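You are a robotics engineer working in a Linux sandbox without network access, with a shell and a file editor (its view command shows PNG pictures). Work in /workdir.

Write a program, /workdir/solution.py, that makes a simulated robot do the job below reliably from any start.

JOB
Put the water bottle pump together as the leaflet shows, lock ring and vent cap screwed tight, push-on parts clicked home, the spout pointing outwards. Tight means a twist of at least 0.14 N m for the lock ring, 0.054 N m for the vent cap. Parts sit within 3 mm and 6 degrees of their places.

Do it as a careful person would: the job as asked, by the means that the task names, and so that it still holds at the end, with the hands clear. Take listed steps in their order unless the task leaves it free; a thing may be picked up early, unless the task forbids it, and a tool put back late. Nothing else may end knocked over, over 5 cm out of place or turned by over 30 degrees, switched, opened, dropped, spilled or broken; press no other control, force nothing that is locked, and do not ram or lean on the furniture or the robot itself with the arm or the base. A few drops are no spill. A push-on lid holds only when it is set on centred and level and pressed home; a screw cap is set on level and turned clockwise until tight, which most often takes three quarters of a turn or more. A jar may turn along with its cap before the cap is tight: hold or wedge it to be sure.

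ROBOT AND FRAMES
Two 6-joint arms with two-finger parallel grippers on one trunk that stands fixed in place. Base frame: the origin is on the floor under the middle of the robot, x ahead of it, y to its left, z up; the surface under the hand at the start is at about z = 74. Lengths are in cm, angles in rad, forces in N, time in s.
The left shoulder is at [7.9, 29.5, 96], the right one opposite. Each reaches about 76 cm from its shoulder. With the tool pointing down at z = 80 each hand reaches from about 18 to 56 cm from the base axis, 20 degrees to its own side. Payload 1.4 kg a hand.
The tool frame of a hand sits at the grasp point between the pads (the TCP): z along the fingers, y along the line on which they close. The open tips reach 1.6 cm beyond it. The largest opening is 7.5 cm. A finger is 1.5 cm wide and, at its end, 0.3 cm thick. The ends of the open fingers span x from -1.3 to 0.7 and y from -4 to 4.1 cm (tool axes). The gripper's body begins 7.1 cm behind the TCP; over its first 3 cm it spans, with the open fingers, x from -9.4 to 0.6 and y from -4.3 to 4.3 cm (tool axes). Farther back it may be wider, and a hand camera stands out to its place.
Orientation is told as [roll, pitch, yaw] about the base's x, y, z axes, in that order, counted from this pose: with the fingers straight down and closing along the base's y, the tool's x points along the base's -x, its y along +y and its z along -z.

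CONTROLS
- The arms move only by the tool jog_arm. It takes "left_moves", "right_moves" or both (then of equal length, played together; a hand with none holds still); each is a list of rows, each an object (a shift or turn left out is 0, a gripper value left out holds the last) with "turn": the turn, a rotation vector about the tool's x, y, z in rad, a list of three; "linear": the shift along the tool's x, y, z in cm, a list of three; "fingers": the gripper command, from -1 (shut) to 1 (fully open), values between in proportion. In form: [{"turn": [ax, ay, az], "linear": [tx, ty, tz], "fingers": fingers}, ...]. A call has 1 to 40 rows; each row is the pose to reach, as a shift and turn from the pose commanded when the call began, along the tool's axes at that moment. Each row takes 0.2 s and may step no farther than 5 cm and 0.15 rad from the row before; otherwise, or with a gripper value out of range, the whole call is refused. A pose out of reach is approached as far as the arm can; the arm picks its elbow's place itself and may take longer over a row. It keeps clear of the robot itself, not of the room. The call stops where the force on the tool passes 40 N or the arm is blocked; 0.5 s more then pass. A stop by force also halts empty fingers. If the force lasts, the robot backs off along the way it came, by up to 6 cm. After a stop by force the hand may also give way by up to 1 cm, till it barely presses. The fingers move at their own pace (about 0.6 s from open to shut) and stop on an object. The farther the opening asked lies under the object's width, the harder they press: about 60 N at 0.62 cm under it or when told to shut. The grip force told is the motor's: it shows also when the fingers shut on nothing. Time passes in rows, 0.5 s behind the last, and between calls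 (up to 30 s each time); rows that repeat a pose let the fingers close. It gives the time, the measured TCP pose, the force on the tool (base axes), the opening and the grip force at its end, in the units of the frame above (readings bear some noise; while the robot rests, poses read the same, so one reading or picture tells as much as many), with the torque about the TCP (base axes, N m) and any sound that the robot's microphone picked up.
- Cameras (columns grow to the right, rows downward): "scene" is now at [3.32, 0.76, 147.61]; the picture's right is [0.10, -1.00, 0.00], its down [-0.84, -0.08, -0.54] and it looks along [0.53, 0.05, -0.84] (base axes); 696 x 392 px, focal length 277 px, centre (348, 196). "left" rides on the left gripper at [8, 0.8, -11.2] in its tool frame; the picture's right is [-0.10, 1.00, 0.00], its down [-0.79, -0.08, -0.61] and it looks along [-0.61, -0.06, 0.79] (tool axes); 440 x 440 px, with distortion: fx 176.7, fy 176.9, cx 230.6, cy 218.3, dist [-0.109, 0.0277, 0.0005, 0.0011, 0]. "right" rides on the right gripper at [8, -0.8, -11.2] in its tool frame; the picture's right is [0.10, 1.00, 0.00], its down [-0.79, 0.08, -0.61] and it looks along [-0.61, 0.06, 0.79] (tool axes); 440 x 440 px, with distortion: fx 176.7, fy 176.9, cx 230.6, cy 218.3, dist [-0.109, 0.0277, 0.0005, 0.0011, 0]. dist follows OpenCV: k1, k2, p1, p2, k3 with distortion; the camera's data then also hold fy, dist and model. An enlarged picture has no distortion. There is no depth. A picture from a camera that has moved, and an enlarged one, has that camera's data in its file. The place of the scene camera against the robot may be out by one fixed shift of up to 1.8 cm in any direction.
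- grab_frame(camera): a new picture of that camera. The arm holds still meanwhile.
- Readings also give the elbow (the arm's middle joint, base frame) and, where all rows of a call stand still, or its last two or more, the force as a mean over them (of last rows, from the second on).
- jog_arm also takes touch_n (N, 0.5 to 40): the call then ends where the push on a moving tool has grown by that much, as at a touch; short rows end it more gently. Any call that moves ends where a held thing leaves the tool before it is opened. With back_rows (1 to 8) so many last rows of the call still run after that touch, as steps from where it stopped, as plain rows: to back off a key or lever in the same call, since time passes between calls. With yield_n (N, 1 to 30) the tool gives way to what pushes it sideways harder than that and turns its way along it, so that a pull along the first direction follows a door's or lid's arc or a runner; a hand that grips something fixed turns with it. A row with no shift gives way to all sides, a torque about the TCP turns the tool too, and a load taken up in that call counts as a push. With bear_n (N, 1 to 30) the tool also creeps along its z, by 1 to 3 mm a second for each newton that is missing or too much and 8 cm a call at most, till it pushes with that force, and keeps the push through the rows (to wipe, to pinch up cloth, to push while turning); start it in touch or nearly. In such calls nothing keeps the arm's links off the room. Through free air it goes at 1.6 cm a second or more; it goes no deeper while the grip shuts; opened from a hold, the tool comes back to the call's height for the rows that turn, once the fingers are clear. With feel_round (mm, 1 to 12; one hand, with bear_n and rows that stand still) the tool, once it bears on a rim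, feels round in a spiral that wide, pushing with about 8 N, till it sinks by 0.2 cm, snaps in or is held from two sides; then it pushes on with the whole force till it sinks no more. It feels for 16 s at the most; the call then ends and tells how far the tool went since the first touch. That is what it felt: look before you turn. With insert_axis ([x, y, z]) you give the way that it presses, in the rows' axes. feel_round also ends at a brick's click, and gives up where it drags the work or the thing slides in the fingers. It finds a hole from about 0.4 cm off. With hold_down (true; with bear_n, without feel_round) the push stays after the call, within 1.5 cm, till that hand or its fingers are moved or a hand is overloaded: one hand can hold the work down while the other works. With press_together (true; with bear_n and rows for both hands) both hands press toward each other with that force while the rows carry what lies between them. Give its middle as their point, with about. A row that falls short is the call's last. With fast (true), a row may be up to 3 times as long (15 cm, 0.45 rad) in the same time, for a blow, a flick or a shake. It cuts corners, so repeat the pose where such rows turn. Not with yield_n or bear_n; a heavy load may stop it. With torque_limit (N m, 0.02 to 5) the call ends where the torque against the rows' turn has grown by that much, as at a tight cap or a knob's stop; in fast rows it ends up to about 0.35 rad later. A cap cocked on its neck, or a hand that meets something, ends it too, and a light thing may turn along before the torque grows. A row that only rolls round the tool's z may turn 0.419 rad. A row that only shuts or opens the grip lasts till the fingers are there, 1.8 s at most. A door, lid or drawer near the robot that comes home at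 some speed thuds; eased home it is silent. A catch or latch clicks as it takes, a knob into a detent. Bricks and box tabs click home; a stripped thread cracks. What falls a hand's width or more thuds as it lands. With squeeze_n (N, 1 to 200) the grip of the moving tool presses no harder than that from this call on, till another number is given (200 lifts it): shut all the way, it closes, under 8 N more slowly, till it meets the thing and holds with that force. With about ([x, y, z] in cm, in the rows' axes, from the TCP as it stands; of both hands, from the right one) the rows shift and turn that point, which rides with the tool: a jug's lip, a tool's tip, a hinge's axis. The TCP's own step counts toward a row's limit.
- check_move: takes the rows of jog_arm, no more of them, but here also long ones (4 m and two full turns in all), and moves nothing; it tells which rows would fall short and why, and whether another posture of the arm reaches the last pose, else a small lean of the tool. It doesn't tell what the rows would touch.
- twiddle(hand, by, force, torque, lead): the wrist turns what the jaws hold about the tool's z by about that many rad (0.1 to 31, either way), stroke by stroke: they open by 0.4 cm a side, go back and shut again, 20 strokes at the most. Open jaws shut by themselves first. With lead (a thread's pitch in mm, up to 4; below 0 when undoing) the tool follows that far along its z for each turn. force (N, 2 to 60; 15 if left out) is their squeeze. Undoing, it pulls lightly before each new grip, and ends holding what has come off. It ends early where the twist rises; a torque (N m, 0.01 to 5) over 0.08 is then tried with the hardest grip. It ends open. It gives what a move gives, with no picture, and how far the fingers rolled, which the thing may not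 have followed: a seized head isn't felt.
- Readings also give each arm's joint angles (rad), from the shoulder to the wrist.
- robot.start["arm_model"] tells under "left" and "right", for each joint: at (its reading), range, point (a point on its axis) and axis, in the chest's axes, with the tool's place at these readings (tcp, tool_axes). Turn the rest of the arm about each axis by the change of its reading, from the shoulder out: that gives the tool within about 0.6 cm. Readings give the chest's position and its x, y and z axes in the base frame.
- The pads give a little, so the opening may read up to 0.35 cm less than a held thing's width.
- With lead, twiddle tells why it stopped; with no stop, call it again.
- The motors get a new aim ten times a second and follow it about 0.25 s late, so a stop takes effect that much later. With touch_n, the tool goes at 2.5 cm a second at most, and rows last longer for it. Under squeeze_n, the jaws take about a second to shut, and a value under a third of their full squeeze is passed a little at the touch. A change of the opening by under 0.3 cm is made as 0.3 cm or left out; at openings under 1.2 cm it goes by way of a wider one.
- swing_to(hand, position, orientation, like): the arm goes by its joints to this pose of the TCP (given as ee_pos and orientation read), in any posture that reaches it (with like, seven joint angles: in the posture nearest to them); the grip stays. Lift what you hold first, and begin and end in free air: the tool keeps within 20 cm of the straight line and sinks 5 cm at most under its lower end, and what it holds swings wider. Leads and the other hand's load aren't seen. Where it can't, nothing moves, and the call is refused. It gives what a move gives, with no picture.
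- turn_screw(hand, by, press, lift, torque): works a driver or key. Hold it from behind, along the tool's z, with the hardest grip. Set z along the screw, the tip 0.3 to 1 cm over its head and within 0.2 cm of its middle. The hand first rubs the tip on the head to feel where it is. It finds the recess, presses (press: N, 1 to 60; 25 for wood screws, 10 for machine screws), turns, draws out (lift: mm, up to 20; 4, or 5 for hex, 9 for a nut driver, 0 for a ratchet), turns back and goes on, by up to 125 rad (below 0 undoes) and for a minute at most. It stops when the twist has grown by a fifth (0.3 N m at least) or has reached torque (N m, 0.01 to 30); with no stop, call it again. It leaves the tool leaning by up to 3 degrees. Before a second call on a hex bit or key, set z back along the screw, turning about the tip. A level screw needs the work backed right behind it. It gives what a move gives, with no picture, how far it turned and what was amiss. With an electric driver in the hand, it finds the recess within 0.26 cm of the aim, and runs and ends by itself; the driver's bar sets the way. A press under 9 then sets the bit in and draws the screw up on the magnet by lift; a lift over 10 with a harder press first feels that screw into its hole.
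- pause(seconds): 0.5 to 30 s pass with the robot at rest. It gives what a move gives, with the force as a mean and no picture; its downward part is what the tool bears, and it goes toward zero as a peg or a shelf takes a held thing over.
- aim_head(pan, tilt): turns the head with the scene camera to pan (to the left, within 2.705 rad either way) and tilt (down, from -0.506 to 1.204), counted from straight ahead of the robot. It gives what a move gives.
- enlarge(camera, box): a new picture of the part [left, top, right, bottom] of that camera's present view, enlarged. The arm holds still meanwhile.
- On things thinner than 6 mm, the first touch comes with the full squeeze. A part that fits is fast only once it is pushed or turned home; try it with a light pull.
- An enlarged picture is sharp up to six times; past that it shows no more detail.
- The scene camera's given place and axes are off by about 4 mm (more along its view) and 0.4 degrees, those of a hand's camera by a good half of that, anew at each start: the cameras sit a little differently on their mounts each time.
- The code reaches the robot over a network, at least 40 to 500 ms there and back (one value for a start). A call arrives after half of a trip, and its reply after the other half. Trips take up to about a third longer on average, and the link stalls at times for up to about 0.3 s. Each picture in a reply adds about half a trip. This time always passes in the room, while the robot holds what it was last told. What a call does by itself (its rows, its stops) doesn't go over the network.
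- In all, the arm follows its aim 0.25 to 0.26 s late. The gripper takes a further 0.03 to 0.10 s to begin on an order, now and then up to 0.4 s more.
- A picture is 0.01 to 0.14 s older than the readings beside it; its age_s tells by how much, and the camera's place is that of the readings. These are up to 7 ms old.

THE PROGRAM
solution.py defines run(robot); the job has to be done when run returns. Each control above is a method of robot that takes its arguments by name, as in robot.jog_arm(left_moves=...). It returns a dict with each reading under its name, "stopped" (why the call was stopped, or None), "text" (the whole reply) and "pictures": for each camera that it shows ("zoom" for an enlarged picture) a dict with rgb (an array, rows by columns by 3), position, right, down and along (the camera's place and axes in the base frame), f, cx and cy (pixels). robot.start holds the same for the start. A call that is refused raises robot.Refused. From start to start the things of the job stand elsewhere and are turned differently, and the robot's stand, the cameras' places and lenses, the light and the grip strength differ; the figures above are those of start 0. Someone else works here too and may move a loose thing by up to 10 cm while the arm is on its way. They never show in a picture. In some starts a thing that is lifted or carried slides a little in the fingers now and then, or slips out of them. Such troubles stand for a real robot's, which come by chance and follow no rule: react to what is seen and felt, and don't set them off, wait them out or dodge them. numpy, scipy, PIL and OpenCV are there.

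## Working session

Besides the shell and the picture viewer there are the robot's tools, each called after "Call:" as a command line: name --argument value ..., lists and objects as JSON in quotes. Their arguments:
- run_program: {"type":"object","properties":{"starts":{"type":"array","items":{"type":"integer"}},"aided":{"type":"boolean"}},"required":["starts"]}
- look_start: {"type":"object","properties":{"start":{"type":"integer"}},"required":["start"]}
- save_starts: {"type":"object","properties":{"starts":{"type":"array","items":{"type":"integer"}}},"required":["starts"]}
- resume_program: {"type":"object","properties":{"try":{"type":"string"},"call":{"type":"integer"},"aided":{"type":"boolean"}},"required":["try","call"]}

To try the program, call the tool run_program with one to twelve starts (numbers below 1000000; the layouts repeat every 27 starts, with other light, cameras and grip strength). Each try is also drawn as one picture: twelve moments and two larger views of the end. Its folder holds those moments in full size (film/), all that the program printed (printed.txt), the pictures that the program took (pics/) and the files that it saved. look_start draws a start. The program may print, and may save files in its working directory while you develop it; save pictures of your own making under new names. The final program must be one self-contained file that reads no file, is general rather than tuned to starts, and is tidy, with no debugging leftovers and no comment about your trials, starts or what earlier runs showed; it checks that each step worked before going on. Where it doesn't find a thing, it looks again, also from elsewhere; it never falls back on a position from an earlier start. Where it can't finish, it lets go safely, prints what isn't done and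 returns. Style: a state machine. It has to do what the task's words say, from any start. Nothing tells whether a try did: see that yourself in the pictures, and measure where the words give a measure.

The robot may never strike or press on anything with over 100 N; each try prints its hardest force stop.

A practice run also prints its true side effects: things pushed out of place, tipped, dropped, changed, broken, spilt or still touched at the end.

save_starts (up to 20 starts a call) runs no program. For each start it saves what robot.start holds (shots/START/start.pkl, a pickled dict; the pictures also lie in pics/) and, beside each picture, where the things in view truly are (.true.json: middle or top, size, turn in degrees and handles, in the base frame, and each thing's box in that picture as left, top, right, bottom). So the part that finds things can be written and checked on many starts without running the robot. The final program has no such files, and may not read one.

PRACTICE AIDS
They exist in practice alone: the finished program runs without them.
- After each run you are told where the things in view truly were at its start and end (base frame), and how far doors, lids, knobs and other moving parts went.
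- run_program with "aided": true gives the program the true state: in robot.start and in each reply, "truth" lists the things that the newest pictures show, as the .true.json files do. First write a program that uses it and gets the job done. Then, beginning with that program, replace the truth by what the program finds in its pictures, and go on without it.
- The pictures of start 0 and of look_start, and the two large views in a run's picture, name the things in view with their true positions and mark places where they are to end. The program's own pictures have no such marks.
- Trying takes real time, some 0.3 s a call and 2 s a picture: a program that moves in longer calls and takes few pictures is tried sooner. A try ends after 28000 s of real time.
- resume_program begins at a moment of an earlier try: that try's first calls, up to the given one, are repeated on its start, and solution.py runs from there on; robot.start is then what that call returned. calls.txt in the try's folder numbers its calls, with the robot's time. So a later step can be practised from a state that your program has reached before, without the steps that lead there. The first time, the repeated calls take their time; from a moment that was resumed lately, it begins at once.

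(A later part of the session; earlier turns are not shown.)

```bash
cd /workdir && cat src/m_job.py src/j_hands.py
```

```text
# ---------------------------------------------------------------- the job

PATIENCE = 45       # states gone through for one part before giving up


class Job(Fitter):
    """The state machine: each state does one thing and returns the next state.

    wake -> survey -> fetch -> fit -> check [-> tighten -> check] -> advance -> survey ... -> finish
    A check that fails leads to mend, a setback anywhere to recover, and too many of them to give_up."""

    def __init__(self, robot):
        super().__init__(robot)
        self.troubles = (Setback, robot.Refused, ValueError)
        self.todo, self.uncalibrated = list(STEPS), list(self.arms)
        self.worker, self.tight, self.visits, self.mendings = None, False, 0, 0

    @property
    def part(self):
        return self.parts[self.todo[0]]

    def work(self, state):
        while state is not None:
            self.visits += 1
            try:
                state = state() if self.visits <= PATIENCE else self.give_up()
            except self.troubles as trouble:
                print(f"{state.__name__}: {trouble}")
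                self.whim = min(self.whim + 0.7, 3.0)
                state = self.recover

    def wake(self):
        """Clears the view, finds the parts and learns the arms' errors."""
        for arm in self.arms:
            arm.follow([arm.home], OPENING)
        self.sight.find()
        self.uncalibrated = [arm for arm in self.uncalibrated if not self.calibrate(arm)]
        return self.survey

    def survey(self):
        """Checks where things are, and searches for the pump and the next part if they have gone."""
        for arm in self.arms:
            self.park(arm)
        self.sight.find()
        for part in (self.body, self.dish if self.part.parent is self.dish else self.part):
            if not part.known and not self.seek(part):
                raise Setback(f"the {part.kind.name} is nowhere to be seen")
        if self.uncalibrated and self.whim > 0:
            self.calibrate(self.uncalibrated.pop())
            return self.survey
        return self.fetch

    def fetch(self):
        """Gets the pump to a place where the step can be done, and the part into the hand that does it."""
        workers = self.station(self.part.kind)
        if workers and self.part.parent is self.body:
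            self.worker = workers[0]
            return self.check
        self.worker = workers and self.bring(self.part, workers)
        return self.fit if self.worker else self.survey

    def fit(self):
        self.set_on(self.worker)
        return self.check

    def check(self):
        """Looks whether the part sits in its place."""
        part, kind = self.part, self.part.kind
        seen = self.inspect(self.worker, part)
        beside, above, tilt = self.off_seat(part)
        if kind in PUSH_ON and self.link.clicked:
            if kind is SPOUT and seen and tilt > 0.07:
                self.point_outwards(self.worker, part)
                return self.check
            return self.advance
        proud = kind.thread if not self.tight else 0.0
        if not seen or beside > 0.28 or tilt > 0.09 or not -0.4 < above < proud + 0.28:
            return self.mend
        if kind.thread and not self.tight:
            return self.tighten
        return self.mend if kind in PUSH_ON and self.mendings < 2 else self.advance

    def tighten(self):
        self.screw(self.worker, self.part)
        self.tight = True
        self.part.loosen(variance(0, 0, 0.3, 0, 0, 0))
        return self.check

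    def mend(self):
        """Presses a part that stands proud, and takes one that is out of place up again."""
        part, kind = self.part, self.part.kind
        beside, above, tilt = self.off_seat(part)
        self.mendings += 1
        if self.mendings % 4 == 0:
            part.forget()
            raise Lost(part)
        if kind is SEAL and above > 0.9:
            self.centre(self.worker, part)
            return self.check
        if kind is SEAL or (kind in (*PUSH_ON, BELLOWS) and beside < 0.3 and tilt < 0.09 and self.mendings % 4 < 3):
            self.press(self.worker, part)
            return self.check
        self.withdraw(self.worker)
        self.let_go()
        self.tight = False
        self.worker = self.bring(part, [self.worker])
        return self.fit if self.worker else self.survey

    def advance(self):
        """Counts the part as fitted, and clears the hands."""
        part = self.part
        if part.kind not in (BELLOWS, SPOUT):
            part.attach(part.kind.seat, self.body, variance([0.03] * 3, [0.01] * 3))
        self.body.fitted.append(part)
        self.todo.pop(0)
        self.link.clicked, self.tight, self.visits, self.mendings, self.whim = False, False, 0, 0, 0.0
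        self.withdraw(self.worker)
        self.park(self.worker)
        self.let_go()
        return self.survey if self.todo else self.finish

    def recover(self):
        """Gets both hands clear and empty."""
        if self.sight.table is None:
            return self.wake
        for arm in self.arms:
            part = arm.load
            if part is not None and part.upright and self.body.known and part is not self.body:
                beside, above, _ = self.off_seat(part)
                if beside < 0.5 and above < part.kind.entry - 0.3:
                    self.leave(arm)
        for arm in sorted(self.arms, key=lambda arm: -arm.pose[2, 3]):
            if arm is not self.holder:
                self.withdraw(arm)
        self.let_go()
        for arm in sorted(self.arms, key=lambda arm: arm.load is not None):
            if arm.load is not None:
                self.sight.find()
                self.put_away(arm)
            self.park(arm)
        return self.survey if self.todo else self.finish

    def finish(self):
        for arm in self.arms:
            self.park(arm)
        print("The pump is put together.")

    def give_up(self):
        try:
            self.recover()
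        except self.troubles as trouble:
            print(f"give_up: {trouble}")
        print("Not done: " + (", ".join(kind.name for kind in self.todo) or "clearing the hands"))


def run(robot):
    job = Job(robot)
    job.work(job.wake)


# ---------------------------------------------------------------- taking and putting

class Lost(Setback):
    """A part isn't where it was believed to be."""

    def __init__(self, part):
        super().__init__(f"the {part.kind.name} is not where it was")
        self.part = part


class Hands:
    """The two arms' everyday skills."""

    def __init__(self, robot):
        self.link, self.belief = Link(robot), Belief()
        self.arms = [Arm(self.link, side, self.belief) for side in ("left", "right")]
        clearest_first = (SEAL, DISH, BALL, CAGE, RING, CAP, TOP, SPOUT, BELLOWS, BODY, PIPE)
        self.parts = {kind: Part(kind, self.belief) for kind in clearest_first}
        self.body, self.dish = self.parts[BODY], self.parts[DISH]
        self.ball_in_dish()
        self.sight = Sight(self.link, self.belief, list(self.parts.values()))
        self.chance, self.whim = np.random.default_rng(0), 0.0      # after setbacks, other grasps get their turn

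    def ball_in_dish(self):
        self.parts[BALL].attach(pose(DISH_FLOOR * EZ), self.dish, variance([0.03] * 3, [0.01] * 3))
        self.dish.fitted = [self.parts[BALL]]

    def partner(self, arm):
        return self.arms[arm is self.arms[0]]

    def room(self, arm, leave_out=(), alone=False):
        partner = self.partner(arm)
        return Room(self.sight, arm, leave_out, partner.beads(partner.home if alone else None))

    def travel(self, arm, goal, width=None):
        """Goes to these joint angles by a clear way."""
        if goal is None:
            raise Setback(f"out of the {arm.side} arm's reach")
        arm.find_aim()
        carried = None if arm.load is None else apply(arm.load.local, arm.load.skin())
        arm.follow(self.room(arm).route(goal, max(arm.width, width or 0), carried), width)
        self.check_load(arm)

    def park(self, arm):
        if abs(arm.q - arm.home).max() > 0.1:
            self.travel(arm, arm.home)

    def check_load(self, arm):
        part = arm.load
        if part is not None and arm.width < 0.6 * arm.held_width:
            arm.load = None
            part.forget()
            raise Lost(part)

    def viewpoint(self, arm, point, turn, lean, distance):
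        """Joints from which the hand's camera sees the point just ahead of the fingers; None if there are none."""
        R = tool_axes(azimuth(point - arm.chain.points[0]) + turn, lean)
        lens = arm.mount[:3, 3]
        q = arm.joints_for(pose(point - R @ (lens + distance * unit(np.array([3.5, 0, 1.5]) - lens)), R), 0.1)
        return q if q is not None and self.room(arm).clearance(q) > 3.5 else None

    def calibrate(self, arm):
        """Learns the arm's errors by looking at the parts from a few sides."""
        self.park(self.partner(arm))
        loose = [p for p in self.parts.values() if p.loose]
        lens_known, seen = False, 0
        for spot, turn, lean in (((40, 12), 0, 0.15), ((44, 0), 1.2, 0.1), ((40, 28), -1.2, 0.1), ((58, 8), 0, 0.6),
                                 ((34, 0), -0.7, 0.0), ((48, 20), 0.5, 0.4)):
            spot = np.array([spot[0], arm.sign * spot[1], TABLE])
            for part in sorted(loose, key=lambda p: norm(p.middle - spot) - 2 * p.kind.across):
                q = self.viewpoint(arm, part.middle, turn, lean, 25.0)
                if q is not None:
                    self.travel(arm, q, OPENING)
                    if not lens_known:
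                        arm.wood = self.sight.table.wood(self.sight.zoom(arm))
                        lens_known = self.sight.calibrate_lens(arm)
                    view = self.sight.zoom(arm, part.middle, 10.0)
                    for near in sorted(loose, key=lambda p: norm(p.middle - part.middle))[:4]:
                        if view.inside(view.project(near.middle), 25):
                            seen += self.sight.measure(view, near, least=0.6)
                    break
            if seen >= 9:
                break
        return lens_known and seen >= 3

    def choose_grasp(self, part, cost):
        """The grasp with the most room and the least cost, and what cost made of it; cost gives None for a useless one."""
        options = []
        for arm in self.arms:
            room = self.room(arm, [part, part.parent or part], alone=True)
            for grasp in grasps(arm, part, part.pose):
                clear = standing(room, grasp, part.pose @ grasp.tool)
                if clear is not None:
                    q = arm.joints_for(part.pose @ grasp.tool)
                    options.append((2 * grasp.slant + 0.25 * abs(q[5]) - clear + self.whim * self.chance.random(), grasp))
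        best = (np.inf, None, None)
        for own, grasp in sorted(options, key=lambda option: option[0]):
            if own < best[0]:
                more = cost(grasp)
                if more is not None and own + more[0] < best[0]:
                    best = (own + more[0], grasp, more[1])
        return best[1:]

    def reach(self, part, grasp):
        """Looks, goes down round the part, looks again and lands the open fingers."""
        arm, sign = grasp.arm, self.dish if part.parent is self.dish else part
        planned = part.pose
        self.travel(arm, arm.joints_for(grasp.above(planned @ grasp.tool), 0.03), grasp.opening)
        if not self.sight.look(arm, sign, reach=1.5):
            raise Lost(sign)
        if norm(gap(part.pose, planned) * (1, 1, 1, 5, 5, 5)) > 2.5:
            raise Setback(f"the {part.kind.name} has moved")
        T = part.pose @ grasp.tool
        arm.slide_to(lifted(T, 1.4))
        arm.hover(T, apply(T, TIP * EZ), within=0.25, tilt=0.03)
        if not self.sight.look(arm, sign, least=0.4):
            raise Lost(sign)
        T = part.pose @ grasp.tool
        arm.hover(T, apply(T, TIP * EZ), within=0.12, tilt=0.02)
        arm.descend(T, apply(T, TIP * EZ))

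    def take(self, part, grasp):
        """Shuts the fingers on the part."""
        arm = grasp.arm
        self.reach(part, grasp)
        local = inv(arm.pose) @ part.pose
        arm.shut(part.kind.squeeze)
        if not grasp.width - 0.6 < arm.width < grasp.width + 0.35:
            arm.open(grasp.opening)
            raise Lost(part)
        if part.upright and part.kind.round:
            local[1, 3] = local[1, 2] * (local[2, 3] - 0.5) / local[2, 2]
        part.attach(local, arm, variance(0.1, 0.12, 0.12, 0.02, 0.03, 0.03))
        arm.load, arm.grasp, arm.held_width = part, grasp, arm.width
        if not part.upright:
            part.loosen(self.sight.freedom(part))

    def lift(self, arm, height):
        arm.slide_to(drawn_up(arm.pose, height))
        self.check_load(arm)

    def withdraw(self, arm):
        """Eases off, opens a hand that carries nothing, and takes it up over the things round it."""
        if arm.strain.any():
            arm.relax()
        if arm.load is None and arm.grip_force > 2:
            arm.open(arm.width + 1.5)
        T, columns = arm.pose, self.room(arm).columns
        lowest = apply(T, [TIP * EZ, *(apply(arm.load.local, arm.load.skin()) if arm.load else [])])[:, 2].min()
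        near = np.linalg.norm(columns[:, :2] - T[:2, 3], axis=1) < columns[:, 2] + 5
        height = max(columns[near, 3].max(initial=0) + 1.5, TABLE + 4) - lowest
        while height > 0.5 and arm.line(drawn_up(T, height)) is None:
            height -= 1
        if height > 0.5:
            self.lift(arm, height)

    def pick(self, part, grasp):
        self.park(self.partner(grasp.arm))
        self.take(part, grasp)
        self.withdraw(grasp.arm)

    def release(self, arm, by):
        arm.open(arm.width + by)
        arm.load = None

    def put_down(self, arm, place):
        """Sets what the hand holds on the table with this pose."""
        part, grasp = arm.load, arm.grasp
        self.travel(arm, arm.joints_for(grasp.above(place @ grasp.tool), 0.03))
        self.sight.look(arm, part)
        T = lifted(place, -0.05) @ inv(part.local)
        arm.slide_to(lifted(T, 1.4))
        arm.hover(T, place[:3, 3], within=0.3, tilt=0.025, turn=0.05)
        arm.descend(T, place[:3, 3])
        self.check_load(arm)
        self.release(arm, 1.8)
        part.rest(set_down(part.kind, part.pose))
        if part.kind is BALL and self.dish.known and norm((part.middle - self.dish.middle)[:2]) < 2:
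            self.ball_in_dish()
        self.lift(arm, grasp.rise)

    def view(self, arms, point, distance):
        """Takes one of these arms to where its camera sees the point, and returns it; None if none gets there."""
        for lean in (0.1, 0.4, 0.7):
            for arm in sorted(arms, key=lambda arm: norm(arm.chain.points[0] - point)):
                for turn in self.whim * self.chance.uniform(-0.4, 0.4) + np.array([0, 0.6, -0.6]):
                    q = self.viewpoint(arm, point, turn, lean, distance)
                    if q is not None:
                        self.travel(arm, q, OPENING)
                        return arm
        return None

    def seek(self, part):
        """Searches for a part with the hands' cameras: on the pump, in the dish and all over the table."""
        homes = [(self.dish, pose(DISH_FLOOR * EZ))] * (part.kind is BALL) + [(self.body, part.kind.seat)]
        for parent, at in homes if part.kind in STEPS else []:
            arm = self.view(self.arms, parent.middle, 25.0) if parent.known else None
            if arm is not None:
                self.sight.look(arm, parent)
                part.attach(at, parent, variance(0.5, 0.5, 0.3 + part.kind.entry / 2, 0.12, 0.12, 0.2))
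                seen = self.sight.look(arm, part, least=0.55)
                self.park(arm)
                if seen:
                    if parent is self.dish:
                        self.ball_in_dish()
                    return True
                part.forget()
        for arm in self.arms:
            for x, y in ((38, 8), (38, 32), (60, 32), (60, 8)):
                if not part.known and self.view([arm], np.array([x, arm.sign * y, TABLE]), 34.0):
                    self.sight.search(part, self.sight.zoom(arm), [])
            self.park(arm)
        return part.known
```

```bash
cd /workdir && cat src/k_bench.py src/i_plan.py
```

```text
# ---------------------------------------------------------------- arranging things
# The pump is light. For screwing, and for work on one of its arms, the other hand holds it by an arm.

RING_LEAN = -0.4        # the hand that turns the lock ring leans away from the holding one


class Bench(Hands):
    """Decides where things are put, and gets a part into the hand that fits it."""

    def free_spots(self, part):
        """Places on the table, each with its distance from the nearest other thing, edge or wall."""
        table = self.sight.table
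        spots = np.array([(x, y, TABLE) for x in np.arange(22, 62, 2.0) for y in np.arange(-40, 41, 2.0)])
        columns = self.room(self.arms[0], [part]).columns
        clear = (cdist(spots[:, :2], columns[:, :2]) - columns[:, 2]).min(1, initial=20.0)
        return spots, np.min([clear, table.inside(spots) - 1, table.from_walls(spots) - 3, 44 - abs(spots[:, 1])], axis=0)

    def staging(self, part, taker):
        """Free places (cost, spot) from which that arm can take the part easily."""
        spots, clear = self.free_spots(part)
        clear -= part.kind.radius
        reach = np.linalg.norm((spots - taker.chain.points[0])[:, :2], axis=1)
        pump = 20.0 if part is self.body or not self.body.known else np.linalg.norm(spots - self.body.middle, axis=1)
        cost = np.maximum(abs(reach - 37) - 5, 0) / 4 + np.maximum(5 - clear, 0) + np.maximum(19 - pump, 0) / 3
        usable = np.flatnonzero((clear > 1.5) & (reach > 25) & (reach < 49) & (pump > 9))
        return [(cost[i], spots[i]) for i in usable]

    def midway(self, part):
        """Other free places (cost, spot, no turn), the best being those that both arms get at."""
        spots, clear = self.free_spots(part)
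        clear -= part.kind.radius
        reach = np.max([np.linalg.norm((spots - arm.chain.points[0])[:, :2], axis=1) for arm in self.arms], axis=0)
        cost = np.maximum(reach - 48, 0) / 4 + np.maximum(6 - clear, 0)
        usable = np.flatnonzero((clear > 1.5) & (np.linalg.norm((spots - part.middle)[:, :2], axis=1) > 6))
        return [(cost[i], spots[i], None) for i in usable]

    def placing(self, grasp, part, places, useful=None):
        """The cost and pose of the best place (cost, spot, turn or None) at which the grasp can set the part down."""
        arm, T = grasp.arm, set_down(part.kind, grasp.rest)
        room, best, tried = self.room(arm, [part, self.dish if part.kind is BALL else part], True), (np.inf, None), 0
        for cost, spot, given in sorted(places, key=lambda place: place[0]):
            if cost >= best[0] or tried > (12 if best[1] is not None else 150):
                break
            if norm(spot - arm.chain.points[0]) > 72:
                continue
            ahead = azimuth(spot - arm.chain.points[0]) - tool_yaw(T @ grasp.tool)
            for turn in [ahead + t for t in (0, 0.6, -0.6, 1.2, -1.2)] if given is None else [given]:
                R = rot(turn * EZ)
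                place = pose(spot + R @ (T[:3, 3] - (*apply(T, part.kind.middle)[:2], TABLE)), R @ T[:3, :3])
                if arm.joints_for(grasp.above(place @ grasp.tool), 0.08) is not None:
                    tried += 1
                    clear = standing(room, grasp, place @ grasp.tool)
                    if clear is not None and cost + 2.5 - clear < best[0] and (useful is None or useful(place)):
                        best = (cost + 2.5 - clear, place)
        return None if best[1] is None else best

    def move(self, part, places, useful=None):
        """Carries a part to one of these places. Tells if there was a way."""
        grasp, place = self.choose_grasp(part, lambda grasp: self.placing(grasp, part, places, useful))
        if grasp is not None:
            self.pick(part, grasp)
            self.put_down(grasp.arm, place)
        return grasp is not None

    def put_away(self, arm):
        """Sets down what the hand holds, where it came from if that is still free."""
        part, grasp = arm.load, arm.grasp
        origin = apply(grasp.rest, part.kind.middle)
        origin[2] = TABLE + (min(grasp.rest[2, 3] - TABLE, DISH_FLOOR) if part.kind is BALL else 0)
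        found = self.placing(grasp, part, [(-3, origin, 0.0)] + [(*place, None) for place in self.staging(part, arm)])
        if found is None:
            raise Setback(f"nowhere to put the {part.kind.name}")
        self.put_down(arm, found[1])

    # ------------------------------------------------------------ where the pump has to stand

    def room_then(self, arm, kind):
        """The arm's room by the time that this kind of part is fitted."""
        return self.room(arm, [self.parts[k] for k in (BODY, *STEPS[:STEPS.index(kind) + 1])], alone=True)

    def holding(self, helper, kind, at):
        """The grasp by which the helper holds the pump, standing at that pose, for work on this kind of part."""
        T = tip_at(4.6 * kind.brace * EX, tool_axes(np.pi * (kind.brace > 0), 0.76))
        return Grasp(helper, at, at @ T, 1.76 if kind.brace > 0 else CAP.width, TABLE + 6.5)

    def work_room(self, worker, kind, at, screwing=False):
        """The worker's room with the pump at that pose; None if it has to be held and can't be."""
        room = self.room_then(worker, kind)
        if kind.brace and (screwing or kind is not RING):
            grasp = self.holding(self.partner(worker), kind, at)
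            q = grasp.arm.joints_for(at @ grasp.tool)
            if q is None:
                return None
            room.other = grasp.arm.beads(q, grasp.opening)
        return room

    def approaches(self, room, kind, tool, at, spare=0.0):
        """The cost and the part's seated pose for each way in which the arm, holding it so, can fit it."""
        for turn in np.arange(24) * np.pi / 12 if kind.round else [0]:
            place = kind.seat @ pose(R=rot(turn * EZ))
            if kind.allows(tool_yaw(place @ tool)):
                down, up = (room.arm.joints_for(lifted(at @ place, h) @ tool, 0.1 + spare) for h in (0, kind.entry + 4.5))
                bend = 0 if down is None or up is None else room.arm.chain.bend(down)
                if bend > 0.6 + 2 * spare:
                    clear = min(2.5, *(room.clearance(q, kind.width + 1.5) for q in (down, up)))
                    if clear > 0.5 + 5 * spare:
                        awkward = 0.5 * abs(down[5]) + 3 * abs(down[4] - np.pi / 2) + 6 * max(0.9 - bend, 0)
                        yield 2.5 - clear + awkward, place

    def turning(self, worker, kind, at):
        """The worker's grasp in the middle of a stroke on the ring or cap, its lean and the strokes' yaws."""
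        room, lean = self.work_room(worker, kind, at, screwing=True), RING_LEAN if kind is RING else kind.lean
        centre, yaw = apply(at @ kind.seat, (kind.hold - TIP) * EZ), azimuth(-at[:3, 0])
        yaws = [] if room is None else sweep(room, centre, lean, yaw, 0.55, min(kind.width + 1.8, OPENING))
        T = tip_at(centre + kind.thread * EZ, tool_axes(np.mean(yaws) if len(yaws) else yaw, lean))
        return Grasp(worker, at, T, kind.width, TABLE + PUMP_TOP), lean, yaws

    def can_work(self, worker, kind, at, spare=0.0):
        """Whether that arm can do this step with the pump standing at that pose."""
        if kind.brace:
            grasp, around = self.holding(self.partner(worker), kind, at), self.room_then(self.partner(worker), kind)
            around.columns[:, 2] += 8 * spare
            if standing(around, grasp, at @ grasp.tool, spare) is None:
                return False
        if kind.thread:
            grasp, _, yaws = self.turning(worker, kind, at)
            if len(yaws) < 6 + 25 * spare or worker.joints_for(grasp.above(at @ grasp.tool), 0.05 + spare) is None:
                return False
        return any(self.approaches(self.work_room(worker, kind, at), kind, from_above(kind), at, spare))

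    def stations(self, kinds, spare):
        """Places (cost, spot, turn) for the pump at which one arm can do all these steps."""
        spots, clear = self.free_spots(self.body)
        options, found, now = [], [], azimuth(self.body.pose[:3, 0])
        brace = sum(kind.brace for kind in kinds)
        for worker in self.arms:
            own, other = ((spots - arm.chain.points[0])[:, :2] for arm in (worker, self.partner(worker)))
            near, far = np.linalg.norm(own, axis=1), np.linalg.norm(other, axis=1)
            cost = np.maximum(11 - clear, 0) / 2 + np.maximum(abs(near - 38) - 4, 0) / 3
            cost += np.maximum(abs(far - 50) - 6, 0) / 3 if brace else np.maximum(far - 44, 0) / 10
            for i in np.flatnonzero((clear > 4.5) & (near > 25) & (near < 50) & (far < 68 if brace else True)):
                yaw = azimuth(other[i]) + np.pi * (brace > 0)
                options += [(cost[i] + abs(t), worker, spots[i], yaw + t)
                            for t in (np.arange(-1.2, 1.3, 0.3) if brace else [now - yaw])]
        columns = self.room(self.arms[0], [self.body]).columns
        for cost, worker, spot, yaw in sorted(options, key=lambda option: option[0])[:2500]:
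            at = pose(spot, rot(yaw * EZ))
            ends = apply(at, [OUTLET * EX, VENT * EX]) if brace else [spot]
            if (cdist(np.array(ends)[:, :2], columns[:, :2]) - columns[:, 2]).min(initial=9) > (2.5 if brace else 7.5):
                if all(self.can_work(worker, kind, at, spare) for kind in kinds[::-1]):
                    found.append((cost, apply(at, BODY.middle * (1, 1, 0)), yaw - now if brace else None))
            if len(found) >= 30:
                break
        return found

    def station(self, kind):
        """The arms that can do this step. If there is none, it moves the pump instead, for the steps to come too."""
        ahead = STEPS[STEPS.index(kind):STEPS.index(CAP) + 1] or STEPS[STEPS.index(kind):]
        needed = 2 if kind is BELLOWS else 1        # the pump isn't carried while the bellows is loose
        workers = [arm for arm in self.arms
                   if all(self.can_work(arm, ahead[i], self.body.pose, 0.03 * i) for i in range(needed))]
        if workers:
            return workers
        halfway = []
        for count, spare in [(n, 0.1) for n in range(len(ahead), needed - 1, -1)] + [(needed, 0.04)]:
            places = self.stations(ahead[:count], spare)
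            if places and self.move(self.body, places):
                return []
            halfway += [(cost, spot, wrap(turn) * share) for cost, spot, turn in places[:8] if turn is not None
                        for share in (0.5, 0.5 - np.pi / max(abs(wrap(turn)), 1))]
        if not self.move(self.body, halfway) and not self.move(self.body, self.midway(self.body)):
            raise Setback("no place for the pump")
        return []

    # ------------------------------------------------------------ bringing a part

    def meeting(self, giver, part, tool):
        """The cost, the part's upright pose in the air and the taker's grasp for handing the part over."""
        kind, taker, best = part.kind, self.partner(giver), (np.inf, None, None)
        if tool[0 if kind is SPOUT else 2, 0] > -0.7:       # the giver's fingers must widen away from the taker's
            return None
        hand = from_above(kind) if kind is SPOUT else from_above(kind, azimuth(tool[:3, 2]))
        own, rooms = [giver.chain.points[0], taker.chain.points[0]], [self.room(a, [part], True) for a in (giver, taker)]
        for z, x, y in [(z, x, y) for z in (84, 88, 91) for x in (36, 42, 31, 47, 26) for y in (6, 13, 0, 19, -6, -12)]:
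            spot = np.array([x, taker.sign * y, z])
            for lead in (0, 0.35, -0.35, 0.7, -0.7):
                T = pose(spot, rot((azimuth(spot - own[0]) + lead - azimuth(tool[:3, 2])) * EZ))
                grasp = Grasp(taker, pose(TABLE * EZ), pose(TABLE * EZ) @ hand, kind.width, TABLE + kind.height)
                q, back = (giver.joints_for(T @ tool @ pose(-d * EZ), 0.15) for d in (0, 5))
                if q is not None and back is not None:
                    clear = min(rooms[0].clearance(j, 4.0, apply(inv(tool), kind.skin)) for j in (q, back))
                    if clear > 2 and standing(rooms[1], grasp, T @ hand, 0.06) is not None:
                        cost = (z - 84) / 5 + abs(lead) + 0.5 * abs(taker.joints_for(T @ hand)[5])
                        best = min(best, (cost, T, grasp), key=lambda b: b[0])
            if best[0] < 1.2 + (z - 84) / 5:
                break
        return None if best[1] is None else (best[0], best[1:])

    def hand_over(self, giver):
        """Turns what the hand holds upright, and lets the other hand take it from above."""
        part = giver.load
        self.sight.look(giver, part)
        plan = self.meeting(giver, part, inv(part.local))
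        if plan is None:
            raise Setback(f"the {part.kind.name} can't be handed over as it is held")
        T, grasp = plan[1]
        self.travel(giver, giver.joints_for(T @ inv(part.local)))
        if not self.sight.look(giver, part) | self.sight.look(self.sight.head, part):
            raise Setback(f"the {part.kind.name} can't be seen in the hand")
        self.take(part, grasp)
        self.release(giver, 1.6)
        giver.slide_to(giver.pose @ pose(-5 * EZ))
        self.check_load(grasp.arm)
        self.park(giver)

    def bring(self, part, workers):
        """Gets the part into the hand of one of these arms, which it returns, or else brings it nearer."""
        kind, at = part.kind, self.body.pose
        rooms = {arm: self.work_room(arm, kind, at) for arm in (self.arms if kind is BALL else workers)}

        def fitting(grasp):
            if grasp.arm in rooms and grasp.slant < (1.0 if kind is BALL else 0.25):
                return min(self.approaches(rooms[grasp.arm], kind, grasp.tool, at), key=lambda a: a[0], default=None)
            return None

        def passing(grasp):
            return self.meeting(grasp.arm, part, grasp.tool) if self.partner(grasp.arm) in workers else None

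        cost, takers = (fitting, workers) if part.upright else (passing, [self.partner(arm) for arm in workers])
        grasp, _ = self.choose_grasp(part, cost)
        if grasp is not None:
            self.pick(part, grasp)
            if grasp.rest[2, 2] > 0.9:
                return grasp.arm
            self.hand_over(grasp.arm)
            return self.partner(grasp.arm)
        self.bring_nearer(part, takers, cost)
        return None

    def bring_nearer(self, part, takers, cost):
        """Moves the part to where one of these arms finds a grasp that has a cost; failing that, between the arms."""
        kind, places, tested = part.kind, [], {}
        rooms = [self.room(arm, [part], alone=True) for arm in takers]
        plain = kind.round and part.upright

        def useful(T):
            key = (*T[:2, 3].round(), *(() if plain else T[:2, :3].round(1).flat))
            if key not in tested:
                tested[key] = any((standing(room, grasp, T @ grasp.tool, 0.05) or 0) > 1.2 and cost(grasp) is not None
                                  for room in rooms for grasp in grasps(room.arm, part, T))
            return tested[key]

        axis = azimuth(part.pose[:3, 0 if kind is SPOUT else 2]) + np.pi * (kind is SPOUT and part.upright)
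        for arm in takers:
            for effort, spot in self.staging(part, arm):
                ahead = azimuth(spot - arm.chain.points[0])
                places += [(effort, spot, None)] if plain else [
                    (effort + abs(t) / 2, spot, ahead + t - axis) for t in (0, 0.7, -0.7, 1.3, -1.3)]
        if not self.move(part, places, useful) and not self.move(part, self.midway(part)):
            raise Setback(f"no way to bring the {kind.name}")


# ---------------------------------------------------------------- planning

class Room:
    """What one arm has to keep clear of, as things stand."""

    def __init__(self, sight, arm, leave_out, other):
        self.arm, self.table = arm, sight.table
        about = [p for p in sight.parts if p.loose and p not in leave_out and p.parent not in leave_out]
        self.columns = np.vstack([self.table.strangers, *(part.columns() for part in about)])
        self.other = other

    def distance(self, beads):
        """The least distance from these spheres to the things on the table."""
        beads = beads[beads[:, 2] - beads[:, 3] < TABLE + Table.TALL + 3]
        if not len(beads):
            return 9.0
        wall = np.maximum(self.table.from_walls(beads), beads[:, 2] - TABLE - Table.TALL) - beads[:, 3]
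        aside = cdist(beads[:, :2], self.columns[:, :2]) - self.columns[:, 2]
        over = beads[:, 2:3] - self.columns[:, 3]
        d = np.hypot(np.maximum(aside, 0), np.maximum(over, 0)) + np.minimum(np.maximum(aside, over), 0)
        return min(wall.min() + 0.5, (d - beads[:, 3:]).min(initial=9.0))

    def clearance(self, q, width=None, carried=None, low=False):
        """The arm's least distance from anything. With low, the fingers may come down to the table."""
        beads = self.arm.beads(q, width)
        if carried is not None:
            beads = np.vstack([np.c_[apply(self.arm.pose_at(q), carried), np.full(len(carried), 0.1)], beads])
        height = (beads[:, 2] - beads[:, 3] - TABLE)[-BULKY_BEADS if low else 0:].min()
        near = self.other[self.other[:, 3] > 1] if abs(self.other[0, 1] - beads[0, 1]) > 25 else self.other
        own, others = (b[:, 3] + 0.8 * (b[:, 3] > 1.7) for b in (beads, near))      # more room round the bulky parts
        partner = (cdist(beads[:, :3], near[:, :3]) - own[:, None] - others).min()
        trunk = (np.hypot(np.maximum(beads[:, 0] - 11, 0), np.maximum(abs(beads[:, 1]) - 16, 0)) - beads[:, 3]).min()
        return min(self.distance(beads), height, partner, trunk)

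    def along(self, path, to_beat, **how):
        """The least clearance on the way through these joint angles, as far as it stays over to_beat."""
        least = np.inf
        for a, b in zip(path, path[1:]):
            count = 1 + int((abs(b - a) * (50, 50, 40, 25, 18, 12)).max() / 2)
            for i in range(count):
                least = min(least, self.clearance(a + (b - a) * (i + 1) / count, **how))
                if least <= to_beat:
                    return least
        return least

    def route(self, goal, width, carried):
        """Joint angles that lead to the goal well clear of everything."""
        arm, how = self.arm, dict(width=width, carried=carried)
        enough = min(2.5, self.clearance(arm.q, **how) - 0.2, self.clearance(goal, **how) - 0.2)

        def raised(q, by):
            return np.clip(q + by * np.array([0, -1, 0.1, 0.6, 0, 0]), arm.chain.low + 0.06, arm.chain.high - 0.06)

        def drawn_in(q, by):
            return q + by * (np.r_[q[0], arm.home[1:]] - q)

        vias = [[]] + [[raised(arm.q, by), raised(goal, by)] for by in (0.1, 0.2, 0.35)]
        vias += [[raised(arm.q, a), drawn_in(raised(arm.q, a), b), drawn_in(raised(goal, a), b), raised(goal, a)]
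                 for a in (0.03, 0.15, 0.3) for b in (0.5, 1.0)]
        vias += [[drawn_in(raised(arm.q + share * (goal - arm.q), a), b) for share in shares]
                 for shares in ((0.3, 0.7), (0.15, 0.85), (0.3,), (0.5,), (0.7,), (0.15, 0.5), (0.5, 0.85))
                 for a, b in ((0, 0.5), (0.2, 0), (0.15, 0.5), (0, 0.9), (0.4, 0.3))]
        best = (-np.inf, None)
        for via in vias:
            best = max(best, (self.along([arm.q, *via, goal], best[0], **how), [*via, goal]), key=lambda b: b[0])
            if best[0] >= enough:
                break
        if best[0] < min(0.5, enough - 0.5):
            raise Setback(f"no clear way for the {arm.side} arm")
        return best[1]


class Grasp:
    """A way to take a part that rests at some pose: the arm, the tool's pose in the part's frame, and the widths."""

    def __init__(self, arm, rest, T, width, top, slant=0.0):
        self.arm, self.rest, self.tool, self.width, self.slant = arm, rest, inv(rest) @ T, width, slant
        self.opening = min(width + 1.8, OPENING)
        self.rise = max(top + 2.2 - apply(T, TIP * EZ)[2], 3.5)

    def above(self, T):
        """Where the hand waits before it goes down to T."""
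        return drawn_up(T, self.rise)


def drawn_up(T, height):
    """A tool pose moved up, and back along the fingers if they lean."""
    return pose(T[:3, 3] + height * (EZ - 0.6 * T[:3, 2] * (1, 1, 0)), T[:3, :3])


def tip_at(place, R):
    """The tool pose with these axes whose fingertips' lowest point is at place."""
    return pose(place - R @ (0.1 - 0.6 * np.clip(R[2, 0] / 0.55, -1, 1), 0, TIP), R)


def from_above(kind, yaw=np.pi, slant=0.0):
    """The tool's pose in the frame of an upright part that it holds."""
    return tip_at((kind.hold - TIP) * EZ, tool_axes(yaw, slant or kind.lean))


def grasps(arm, part, T):
    """The ways in which the arm might take the part when it rests at pose T."""
    kind, top = part.kind, apply(T, part.skin())[:, 2].max()
    ahead = azimuth(T[:3, 3] - arm.chain.points[0])
    if abs(T[2, 2]) > 0.9:
        taken, raised = (RING, RING.seat[2, 3]) if part.bears(RING) else (kind, 0.0)
        foot = pose(np.r_[T[:2, 3], apply(T, kind.skin)[:, 2].min() + raised])
        for lean in (0, 0.2, 0.4, 0.6, 0.78):
            turns = np.arange(-1.8, 1.9, 0.3) if lean < 0.3 else np.arange(-0.9, 1, 0.3)
            for yaw in [azimuth(-T[:3, 0])] if kind is SPOUT else ahead + turns:
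                if not part.bears(PIPE) or kind.allows(yaw - azimuth(T[:3, 0])):
                    yield Grasp(arm, T, foot @ from_above(taken, yaw, lean), taken.width, top, lean)
        return
    axis = unit(T[:3, 0 if kind is SPOUT else 2] * (1, 1, 0))
    for sense in (1, -1):
        spot, width = {SPOUT: (TUBE + (3.55 - 0.35 * sense) * EX, 1.0), PIPE: ((0, 0, 0.75), 1.91)}.get(
            kind, ((0, 0, min(kind.height / 2, 2.3)), kind.width))
        centre = apply(T, spot)
        for lean in (0, 0.2, -0.2, 0.45, 0.75):
            for roll in (0, 0.25, -0.25, 0.5, -0.5):
                R = rot(axis * roll) @ tool_axes(azimuth(sense * axis), lean)
                depth = min(0.7, (centre[2] - TABLE - 0.17 - abs(R[2, 1]) * (width / 2 + 1.1)) / np.cos(roll))
                if depth > 0.05:
                    place = centre - depth * rot(axis * roll) @ EZ
                    yield Grasp(arm, T, tip_at(place, R), width, top, np.hypot(lean, 2 * roll))


def standing(room, grasp, T, spare=0.0):
    """How well the arm can go down to tool pose T and up again: the clearance, or None if it can't."""
    down, up = room.arm.joints_for(T, 0.1 + spare), room.arm.joints_for(grasp.above(T), 0.08 + spare)
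    if down is None or up is None:
        return None
    clear = min(room.clearance(q, grasp.opening, low=True) for q in (down, (down + up) / 2, up))
    if clear < 0.5 + 3 * min(spare, 0):
        return None
    return min(clear, 2.5, 8 * room.arm.chain.room(down), 6 * room.arm.chain.bend(down) - 1.1)


def sweep(room, centre, lean, middle, leeway, width):
    """The tool yaws, from the largest down, over which the hand can turn round an upright part at centre."""
    def free(yaw):
        q = room.arm.joints_for(tip_at(centre, tool_axes(yaw, lean)), 0.15)
        return q is not None and room.clearance(q, width) > 1.0

    yaws = middle + np.linspace(leeway, -leeway, 1 + int(np.ceil(leeway / 0.05)))
    labels, count = ndimage.label([free(yaw) for yaw in yaws])
    return max((yaws[labels == i + 1] for i in range(count)), key=len, default=[])
```

```bash
cd /workdir && cat src/h_sight.py
```

```text
# ---------------------------------------------------------------- seeing

class Head:
    """The scene camera."""

    side = "scene"

    def __init__(self, link, belief):
        link.call("aim_head", pan=0.0, tilt=1.03)
        self.lens = {k: v for k, v in link.call("grab_frame", camera="scene")["pictures"]["scene"].items() if k != "rgb"}
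        self.errors, self.wood = np.zeros(6), np.zeros(3)
        belief.start(self, variance([1.0] * 3, [0.007] * 3))

    def believed(self, told=None):
        return nudged(camera_frame(self.lens) if told is None else told, self.errors)

    def terms(self, point):
        return [(self, lever(self.believed()[:3, 3], point))]

    def correct(self, step):
        self.errors += step


def tints(rgb):
    """log(red / green), log(blue / green) and log brightness of each pixel."""
    logs = np.log(cv2.GaussianBlur(rgb.astype(np.float32), (0, 0), 0.6) + 8)
    return np.dstack([logs[..., 0] - logs[..., 1], logs[..., 2] - logs[..., 1], logs.max(2)])


def likeness(tint, kind):
    """How far tints go towards a kind's colour and beside it, as shares of that colour."""
    a, b = kind.colour / (kind.colour @ kind.colour)
    return tint[..., :2] @ (a, b), abs(tint[..., :2] @ (b, -a))


class Table:
    """The table top in a picture of the scene camera: its colour, its near edge and what stands tall on it."""

    CELL = 0.5
    TALL = 28.0
    CHEST = 21.0        # the robot's chest hides what is nearer

    def __init__(self, view, screens):
        x, y = np.meshgrid(np.arange(8, 100, self.CELL), np.arange(-80, 80, self.CELL), indexing="ij")
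        self.cells = np.dstack([x, y, np.full_like(x, TABLE)])
        pixels = view.project(self.cells)
        coarse = hidden(screens, self.cells[::2, ::2].reshape(-1, 3), view.eye).reshape(x[::2, ::2].shape)
        covered = ndimage.binary_dilation(coarse, iterations=2).repeat(2, 0).repeat(2, 1)
        seen = view.inside(pixels) & ~covered & ((x > self.CHEST) | (abs(y) > 48))
        top = view.sample(tints(view.rgb), pixels)
        self.middle = self.cells[seen & (abs(x - 46) < 12) & (abs(y) < 36)]
        top -= self.wood(view)
        self.inward, self.edge = self.near_edge(top[..., 2], seen & (abs(y) < 48))
        foreign = (np.hypot(top[..., 0], top[..., 1]) > 0.11) & seen & (self.inside(self.cells) > 6)
        foreign = ndimage.uniform_filter(foreign.astype(float), 5) > 0.5
        foreign = ndimage.binary_fill_holes(foreign)
        core = ndimage.distance_transform_edt(np.pad(foreign, 12, mode="edge"))[12:-12, 12:-12] * self.CELL > 5.5
        self.tall = ndimage.binary_propagation(core, mask=foreign & (ndimage.distance_transform_edt(~core) * self.CELL < 8))
        self.small = foreign & ~self.tall & (top[..., 2] > -0.5)
        self.wall_distance = ndimage.distance_transform_edt(~self.tall) * self.CELL

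    def wood(self, view):
        """The tint that the table top has in a picture."""
        pixels = view.project(self.middle[None, ::3])
        top = view.sample(tints(view.rgb), pixels)[view.inside(pixels)]
        return np.median(top[top[:, 2] >= np.percentile(top[:, 2], 30)], axis=0)

    def near_edge(self, light, seen):
        """The innermost of the sharp straight steps from dark to light, as a direction and a distance."""
        slope = np.dstack(np.gradient(light))[seen]
        found = [(0.3, self.CHEST, 0.0)]
        for angle in np.radians(np.arange(-56, 57)):
            d = ((self.cells[seen] @ heading(angle) + 100) / self.CELL).astype(int)
            count = np.bincount(d)
            step = np.bincount(d, np.clip(slope @ heading(angle)[:2] / 0.12, -1, 1)) / np.maximum(count, 90)
            distance = (np.arange(len(step)) + 0.5) * self.CELL - 100
            step[distance > 40] = 0
            found += [(step[i], distance[i], angle) for i in np.flatnonzero(step == ndimage.maximum_filter1d(step, 7))]
        best, _, angle = max(found)
        return heading(angle), max(d for step, d, a in found if abs(a - angle) < 0.02 and step >= 0.6 * best)

    def inside(self, points):
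        return np.asarray(points) @ self.inward - self.edge

    def from_walls(self, points):
        index = ((np.asarray(points)[..., :2] - self.cells[0, 0, :2]) / self.CELL).round().astype(int)
        index = np.clip(index, 0, np.array(self.tall.shape) - 1)
        return self.wall_distance[index[..., 0], index[..., 1]]

    def account_for(self, view, parts):
        """Makes columns (x, y, radius, top) of the small things that are none of the parts."""
        outlines = [apply(part.pose, part.skin()) for part in parts]
        self.edge = min([self.edge] + [(p @ self.inward).min() - 1.5 for p in outlines])
        shadows = np.vstack([view.eye + (p - view.eye) * (TABLE - view.eye[2]) / (p[:, 2:] - view.eye[2])
                             for p in outlines])
        labels, count = ndimage.label(ndimage.binary_closing(self.small, iterations=2))
        self.strangers = np.zeros((0, 4))
        for i in range(count):
            cells = self.cells[labels == i + 1]
            centre = cells.mean(0)
            if len(cells) > 12 and np.linalg.norm(shadows - centre, axis=1).min() > 3.5:
                radius = min(np.linalg.norm(cells - centre, axis=1).max(), 8) + 0.5
                self.strangers = np.vstack([self.strangers, (*centre[:2], radius, TABLE + min(1.3 * radius, 8))])

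    def spots(self, view, kind, raised):
        """Places on the table that have the colour of this kind of part, the likeliest first."""
        t = tints(view.rgb) - self.wood(view)
        along, across = likeness(t, kind)
        white = norm(kind.colour) < 0.25
        match = (along > 0.55) & (along < 1.7) & (across < 0.42 * along) & (t[..., 2] > (-0.45 if white else -1.1))
        labels, _ = ndimage.label(ndimage.binary_closing(match, iterations=2) | match)
        found = []
        for i, box in enumerate(ndimage.find_objects(labels)):
            rows, columns = np.nonzero(labels[box] == i + 1)
            if not 4 <= len(rows) <= 4000:
                continue
            pixels = np.c_[columns + box[1].start, rows + box[0].start]
            place = view.on_plane(pixels.mean(0), TABLE + raised + min(kind.middle[2], kind.width / 2))
            if self.inside(place) < -10 or self.from_walls(place) == 0 or place[0] > 85 or abs(place[1]) > 65:
                continue
            size = 4 * np.sqrt(np.linalg.eigvalsh(np.cov(pixels.T)) + 0.3) * norm(place - view.eye) / view.f
            colour = np.median(t[pixels[:, 1], pixels[:, 0], :2], axis=0)
            miss = norm(np.log(size / (kind.across, 1.7 * kind.radius))) + norm(colour - kind.colour) / norm(kind.colour)
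            found.append((miss, place))
        return [place for miss, place in sorted(found, key=lambda f: f[0]) if miss < 2]


class Sight:
    """Takes pictures, fits parts to them and hands the results to the belief."""

    def __init__(self, link, belief, parts):
        self.link, self.belief, self.parts = link, belief, parts
        self.head = Head(link, belief)
        self.table = None

    def zoom(self, camera, point=None, radius=0.0):
        """An enlarged picture round a point; without one, the camera's whole view."""
        lens = camera.lens
        size = np.array([696, 392] if camera is self.head else [440, 440])
        centre, half = size / 2, size / 2
        if point is not None:
            c = apply(inv(camera.believed()), point)
            x = c[:2] / max(c[2], 1.0)
            k1, k2 = lens.get("dist", (0, 0))[:2]
            r2 = min(x @ x, 2.0)
            half = half * np.clip(radius / norm(c) * lens["f"] / half[1], 1 / 6, 1)
            centre = np.clip(x * (1 + k1 * r2 + k2 * r2 * r2) * lens["f"] + (lens["cx"], lens["cy"]), half, size - half)
        box = np.r_[centre - half, centre + half].round().astype(int).tolist()
        view = View(self.link.call("enlarge", camera=camera.side, box=box)["pictures"]["zoom"])
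        view.camera, view.frame = camera, camera.believed(view.told)
        return view

    def screens(self, camera, part=None):
        """What may hide the part from that camera."""
        screens = [screen for arm in self.link.arms for screen in arm.screens(arm is camera)]
        for other in self.parts if part else ():
            if other is not part and other.known and other not in part.fitted:
                if norm(other.middle - part.middle) < other.kind.radius + part.kind.radius + 5:
                    screens.append((other.kind.shape, other.pose))
        return screens

    def calibrate_lens(self, arm):
        """Finds how the camera sits on the hand, from the open fingertips. Tells if it saw them."""
        view = self.zoom(arm, apply(arm.pose, -0.3 * EZ), 5.0)
        view.frame = inv(arm.reading) @ view.told
        tips = [(FINGERTIPS, np.eye(4))]
        starts = [T for d in (-0.6, 0, 0.6) for T in slide(view, tips, pose(d * unit(view.eye)), 0.8, count=1)]
        fit = max((refine(view, tips, T, spread(0.3, 0.0005)) for T in starts), key=lambda f: f.score)
        if fit.score > 0.55:
            arm.mount_error = fit.T
        return fit.score > 0.55

    def hinges(self, part):
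        """The lines (point, direction), in the hand's frame, about which a held part may swing or roll."""
        by_tube = part.kind is SPOUT and part.parent.held_width < 1.4
        return [(EZ, EY)] + [(apply(part.local, TUBE), part.local[:3, 0])] * by_tube

    def freedom(self, part):
        """How far the part may have got, unseen, from where it was: a covariance in its parent's frame."""
        if part.parent is None:
            return variance(1.0, 1.0, 0, 0, 0, 0 if part.kind.round and part.upright else 0.15)
        if isinstance(part.parent, Arm):
            swings = [np.r_[cross(axis, part.local[:3, 3] - point), axis] for point, axis in self.hinges(part)]
            return variance(0.3, 0.05, 0.3, 0.03, 0.05, 0.05) + sum(0.04 * np.outer(s, s) for s in swings)
        return variance(0.15, 0.15, 0.5, 0.08, 0.08, 0.1)

    def fit(self, view, part, reach=0.0):
        """The best fit of the part within reach of where it is believed to be."""
        view.frame = view.camera.believed(view.told)
        T, shapes, screens = part.pose, part.shapes(), self.screens(view.camera, part)
        H = self.belief.rows(part, view.camera, T[:3, 3])
        known = H @ self.belief.cov @ H.T
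        turn = twice(np.eye(3) if part.parent is None else part.parent.pose[:3, :3])
        prior = np.linalg.inv(2 * known + turn @ self.freedom(part) @ turn.T + variance([0.03] * 3, [0.006] * 3))
        best = refine(view, shapes, T, prior, screens)
        reach, spin = max(reach, 3 * np.sqrt(np.trace(known[:3, :3]))), min(3 * np.sqrt(known[5, 5]), np.pi)
        if best.score < 0.72:
            starts = slide(view, shapes, T, reach + 0.5, screens)
            if part.parent is None:
                starts += [set_down(part.kind, start, view.eye) for start in starts]
            elif isinstance(part.parent, Arm) and best.score < 0.6:
                for point, axis in self.hinges(part):
                    pivot = part.parent.pose @ pose(point)
                    starts += [pivot @ pose(R=rot(sign * angle * axis)) @ inv(pivot) @ T
                               for angle in (0.13, 0.28, 0.45) for sign in (1, -1)]
            for start in starts:
                other = refine(view, shapes, start, prior, screens, expected=T)
                best = other if other.score > best.score + 0.04 and other.count > 0.6 * best.count else best
        if spin > 0.4 and not part.kind.round:
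            starts = [nudged(best.T, a * np.eye(6)[5]) for a in np.arange(-spin, spin, 0.2)]
            rough = sorted((refine(view, shapes, S, prior, screens, (4, 2), T) for S in starts), key=lambda f: -f.score)
            best = max(best, *(refine(view, shapes, f.T, prior, screens, (2, 1.3, 0.9), T) for f in rough[:4]),
                       key=lambda f: f.score)
        best.pull = (best.info + prior) @ gap(best.T, T)
        return best

    def tinted(self, view, part, T):
        """Whether the picture has the part's colour along its outline at pose T."""
        line = Outline(view, [(part.kind.shape, T)], self.screens(view.camera, part))
        deep = 0.3 * view.f / norm(T[:3, 3] - view.eye)
        beside = line.pixels[:, None] + np.array([-deep, -4, 4, deep])[:, None] * line.across[:, None]
        along, across = likeness(view.sample(tints(view.rgb), beside) - view.camera.wood, part.kind)
        return ((along > 0.4) & (across < 0.6 * along)).any(1).mean() > 0.3

    def measure(self, view, part, reach=0.0, least=0.5):
        """Fits the part and takes the result in. Tells if the part was seen."""
        fit = self.fit(view, part, reach)
        if fit.score < least or fit.count < 25 or (isinstance(part.parent, Part) and not self.tinted(view, part, fit.T)):
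            return False
        sight = part.middle - view.eye
        pixel = norm(sight) / view.f
        bias = variance([0.6 * pixel] * 3, [0.006 + 0.7 * pixel / part.kind.radius] * 3)
        bias[:3, :3] += np.outer(sight, sight) * (0.002 + 0.4 * pixel / (part.kind.width / 2)) ** 2
        A = lever(part.middle, part.pose[:3, 3])
        damp = np.linalg.inv(np.eye(6) + fit.info @ A @ bias @ A.T)
        info, pull = damp @ fit.info, damp @ fit.pull
        H = self.belief.rows(part, view.camera, part.pose[:3, 3])
        surprise = pull @ np.linalg.solve(info + info @ H @ self.belief.cov @ H.T @ info + 1e-6 * np.eye(6), pull)
        if surprise > 25:
            part.loosen(self.freedom(part))
        self.belief.update(H, info, pull)
        return True

    def look(self, camera, part, reach=0.0, least=0.5):
        """One picture of one part."""
        points = apply(part.pose, part.skin())
        middle = (points.min(0) + points.max(0)) / 2
        view = self.zoom(camera, middle, np.linalg.norm(points - middle, axis=1).max() + 0.5 + reach)
        return self.measure(view, part, reach, least)

    def survey(self):
        view = self.zoom(self.head)
        self.table = Table(view, self.screens(self.head))
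        self.head.wood = self.table.wood(view)
        return view

    def identify(self, view, part, place, screens):
        """The best fit of a part at rest near a place."""
        view.frame = view.camera.believed(view.told)
        kind, best = part.kind, Fit(None, 0.0, 0, None)
        shapes = [(kind.shape, np.eye(4))] + [(p.kind.shape, p.local) for p in self.parts if p.parent is part]
        H = self.belief.rows(Fixed, view.camera, place)
        doubt = H @ self.belief.cov @ H.T
        rests = [np.eye(4), *kind.lying]
        for rest in rests[::-1] if kind in (PIPE, SPOUT) else rests:
            level = abs(rest[2, 2]) > 0.97
            prior = np.linalg.inv(doubt + variance(2, 2, 0.03, [0.003 if level else 0.02] * 2, 0.3))
            tries = []
            for yaw in [0] if kind.round and level else np.arange(16) * np.pi / 8:
                T = pose(R=rot(yaw * EZ)) @ rest
                T[:3, 3] += np.r_[place[:2] - apply(T, kind.middle)[:2], TABLE]
                for start in slide(view, shapes, T, 2.0 + len(part.fitted) / 4, count=2 if kind.round and level else 1):
                    tries.append(refine(view, shapes, start, prior, blurs=(7, 3.5)))
            for rough in sorted(tries, key=lambda f: -f.score)[:4]:
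                fit = refine(view, shapes, rough.T, prior, screens, blurs=(3, 1.5, 1, 0.9))
                in_view = view.inside(view.project(apply(fit.T, part.skin()))).mean() > 0.9
                best = fit if fit.score > best.score and fit.count > 30 and in_view else best
            if best.score > 0.68 and kind is not SPOUT:
                break
        return best

    def close_up(self, camera, place, radius, views):
        """An enlarged picture that shows this place: one of the views, or a new one."""
        for view in views:
            if view.inside(view.project(place), radius / norm(place - view.eye) * view.f):
                return view
        views.append(self.zoom(camera, place, max(9.0, radius + 1)))
        return views[-1]

    def search(self, part, whole, views):
        """Looks for a part by its colours and its outline. Tells if it was found."""
        taken = [p for p in self.parts if p.local is not None and p.parent is None and p is not part]
        marks = [p for p in self.parts if p.parent is part and p.kind in (BALL, RING)]
        sought = [(part.kind, 0.0)] + [(p.kind, p.local[2, 3]) for p in marks]
        spots = [place for kind, raised in sought[::-1] for place in self.table.spots(whole, kind, raised)
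                 if all(norm((p.middle - place)[:2]) > p.kind.across / 2 + 0.3 for p in taken)]
        best, best_view = Fit(None, 0.52, 0, None), None
        for place in spots[:5]:
            view = self.close_up(whole.camera, place, part.kind.radius + 1.5 + len(part.fitted) / 2, views)
            fit = self.identify(view, part, place, self.screens(whole.camera))
            best, best_view = (fit, view) if fit.score > best.score else (best, best_view)
            if best.score > 0.68:
                break
        if best_view is not None:
            part.rest(set_down(part.kind, best.T, best_view.eye), within=2.0)
            self.measure(best_view, part)
        return best_view is not None

    def find(self):
        """Checks with the scene camera where the loose parts are, and searches for those that aren't there."""
        whole, views = self.survey(), []
        loose = [p for p in self.parts if p.parent is None]
        for part in loose:
            if part.local is not None:
                points = apply(part.pose, part.skin())
                if hidden(self.screens(self.head, part), points, whole.eye).mean() < 0.4:
                    view = self.close_up(self.head, points.mean(0), np.ptp(points, axis=0).max() / 2 + 0.5, views)
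                    if not self.measure(view, part, least=0.53 if part.kind is BODY else 0.6):
                        part.local = None
        for part in loose:
            if part.local is None:
                self.search(part, whole, views)
        self.table.account_for(whole, [p for p in loose if p.local is not None])


class Fixed:
    """Anything that is known without error."""

    @staticmethod
    def terms(point):
        return []


def set_down(kind, T, eye=None):
    """The resting pose on the table that is nearest to T, as seen from eye or from straight above."""
    eye = T[:3, 3] + EZ if eye is None else eye
    rest = max([np.eye(4), *kind.lying], key=lambda r: r[2, :3] @ T[2, :3])
    R = T[:3, :3] @ rest[:3, :3].T
    down = pose(R=rot(EZ * np.arctan2(R[1, 0] - R[0, 1], R[0, 0] + R[1, 1]))) @ rest
    d = T[:3, 3] - eye
    down[:3, 3] = eye + d * (TABLE + rest[2, 3] - eye[2]) / d[2]
    return down
```

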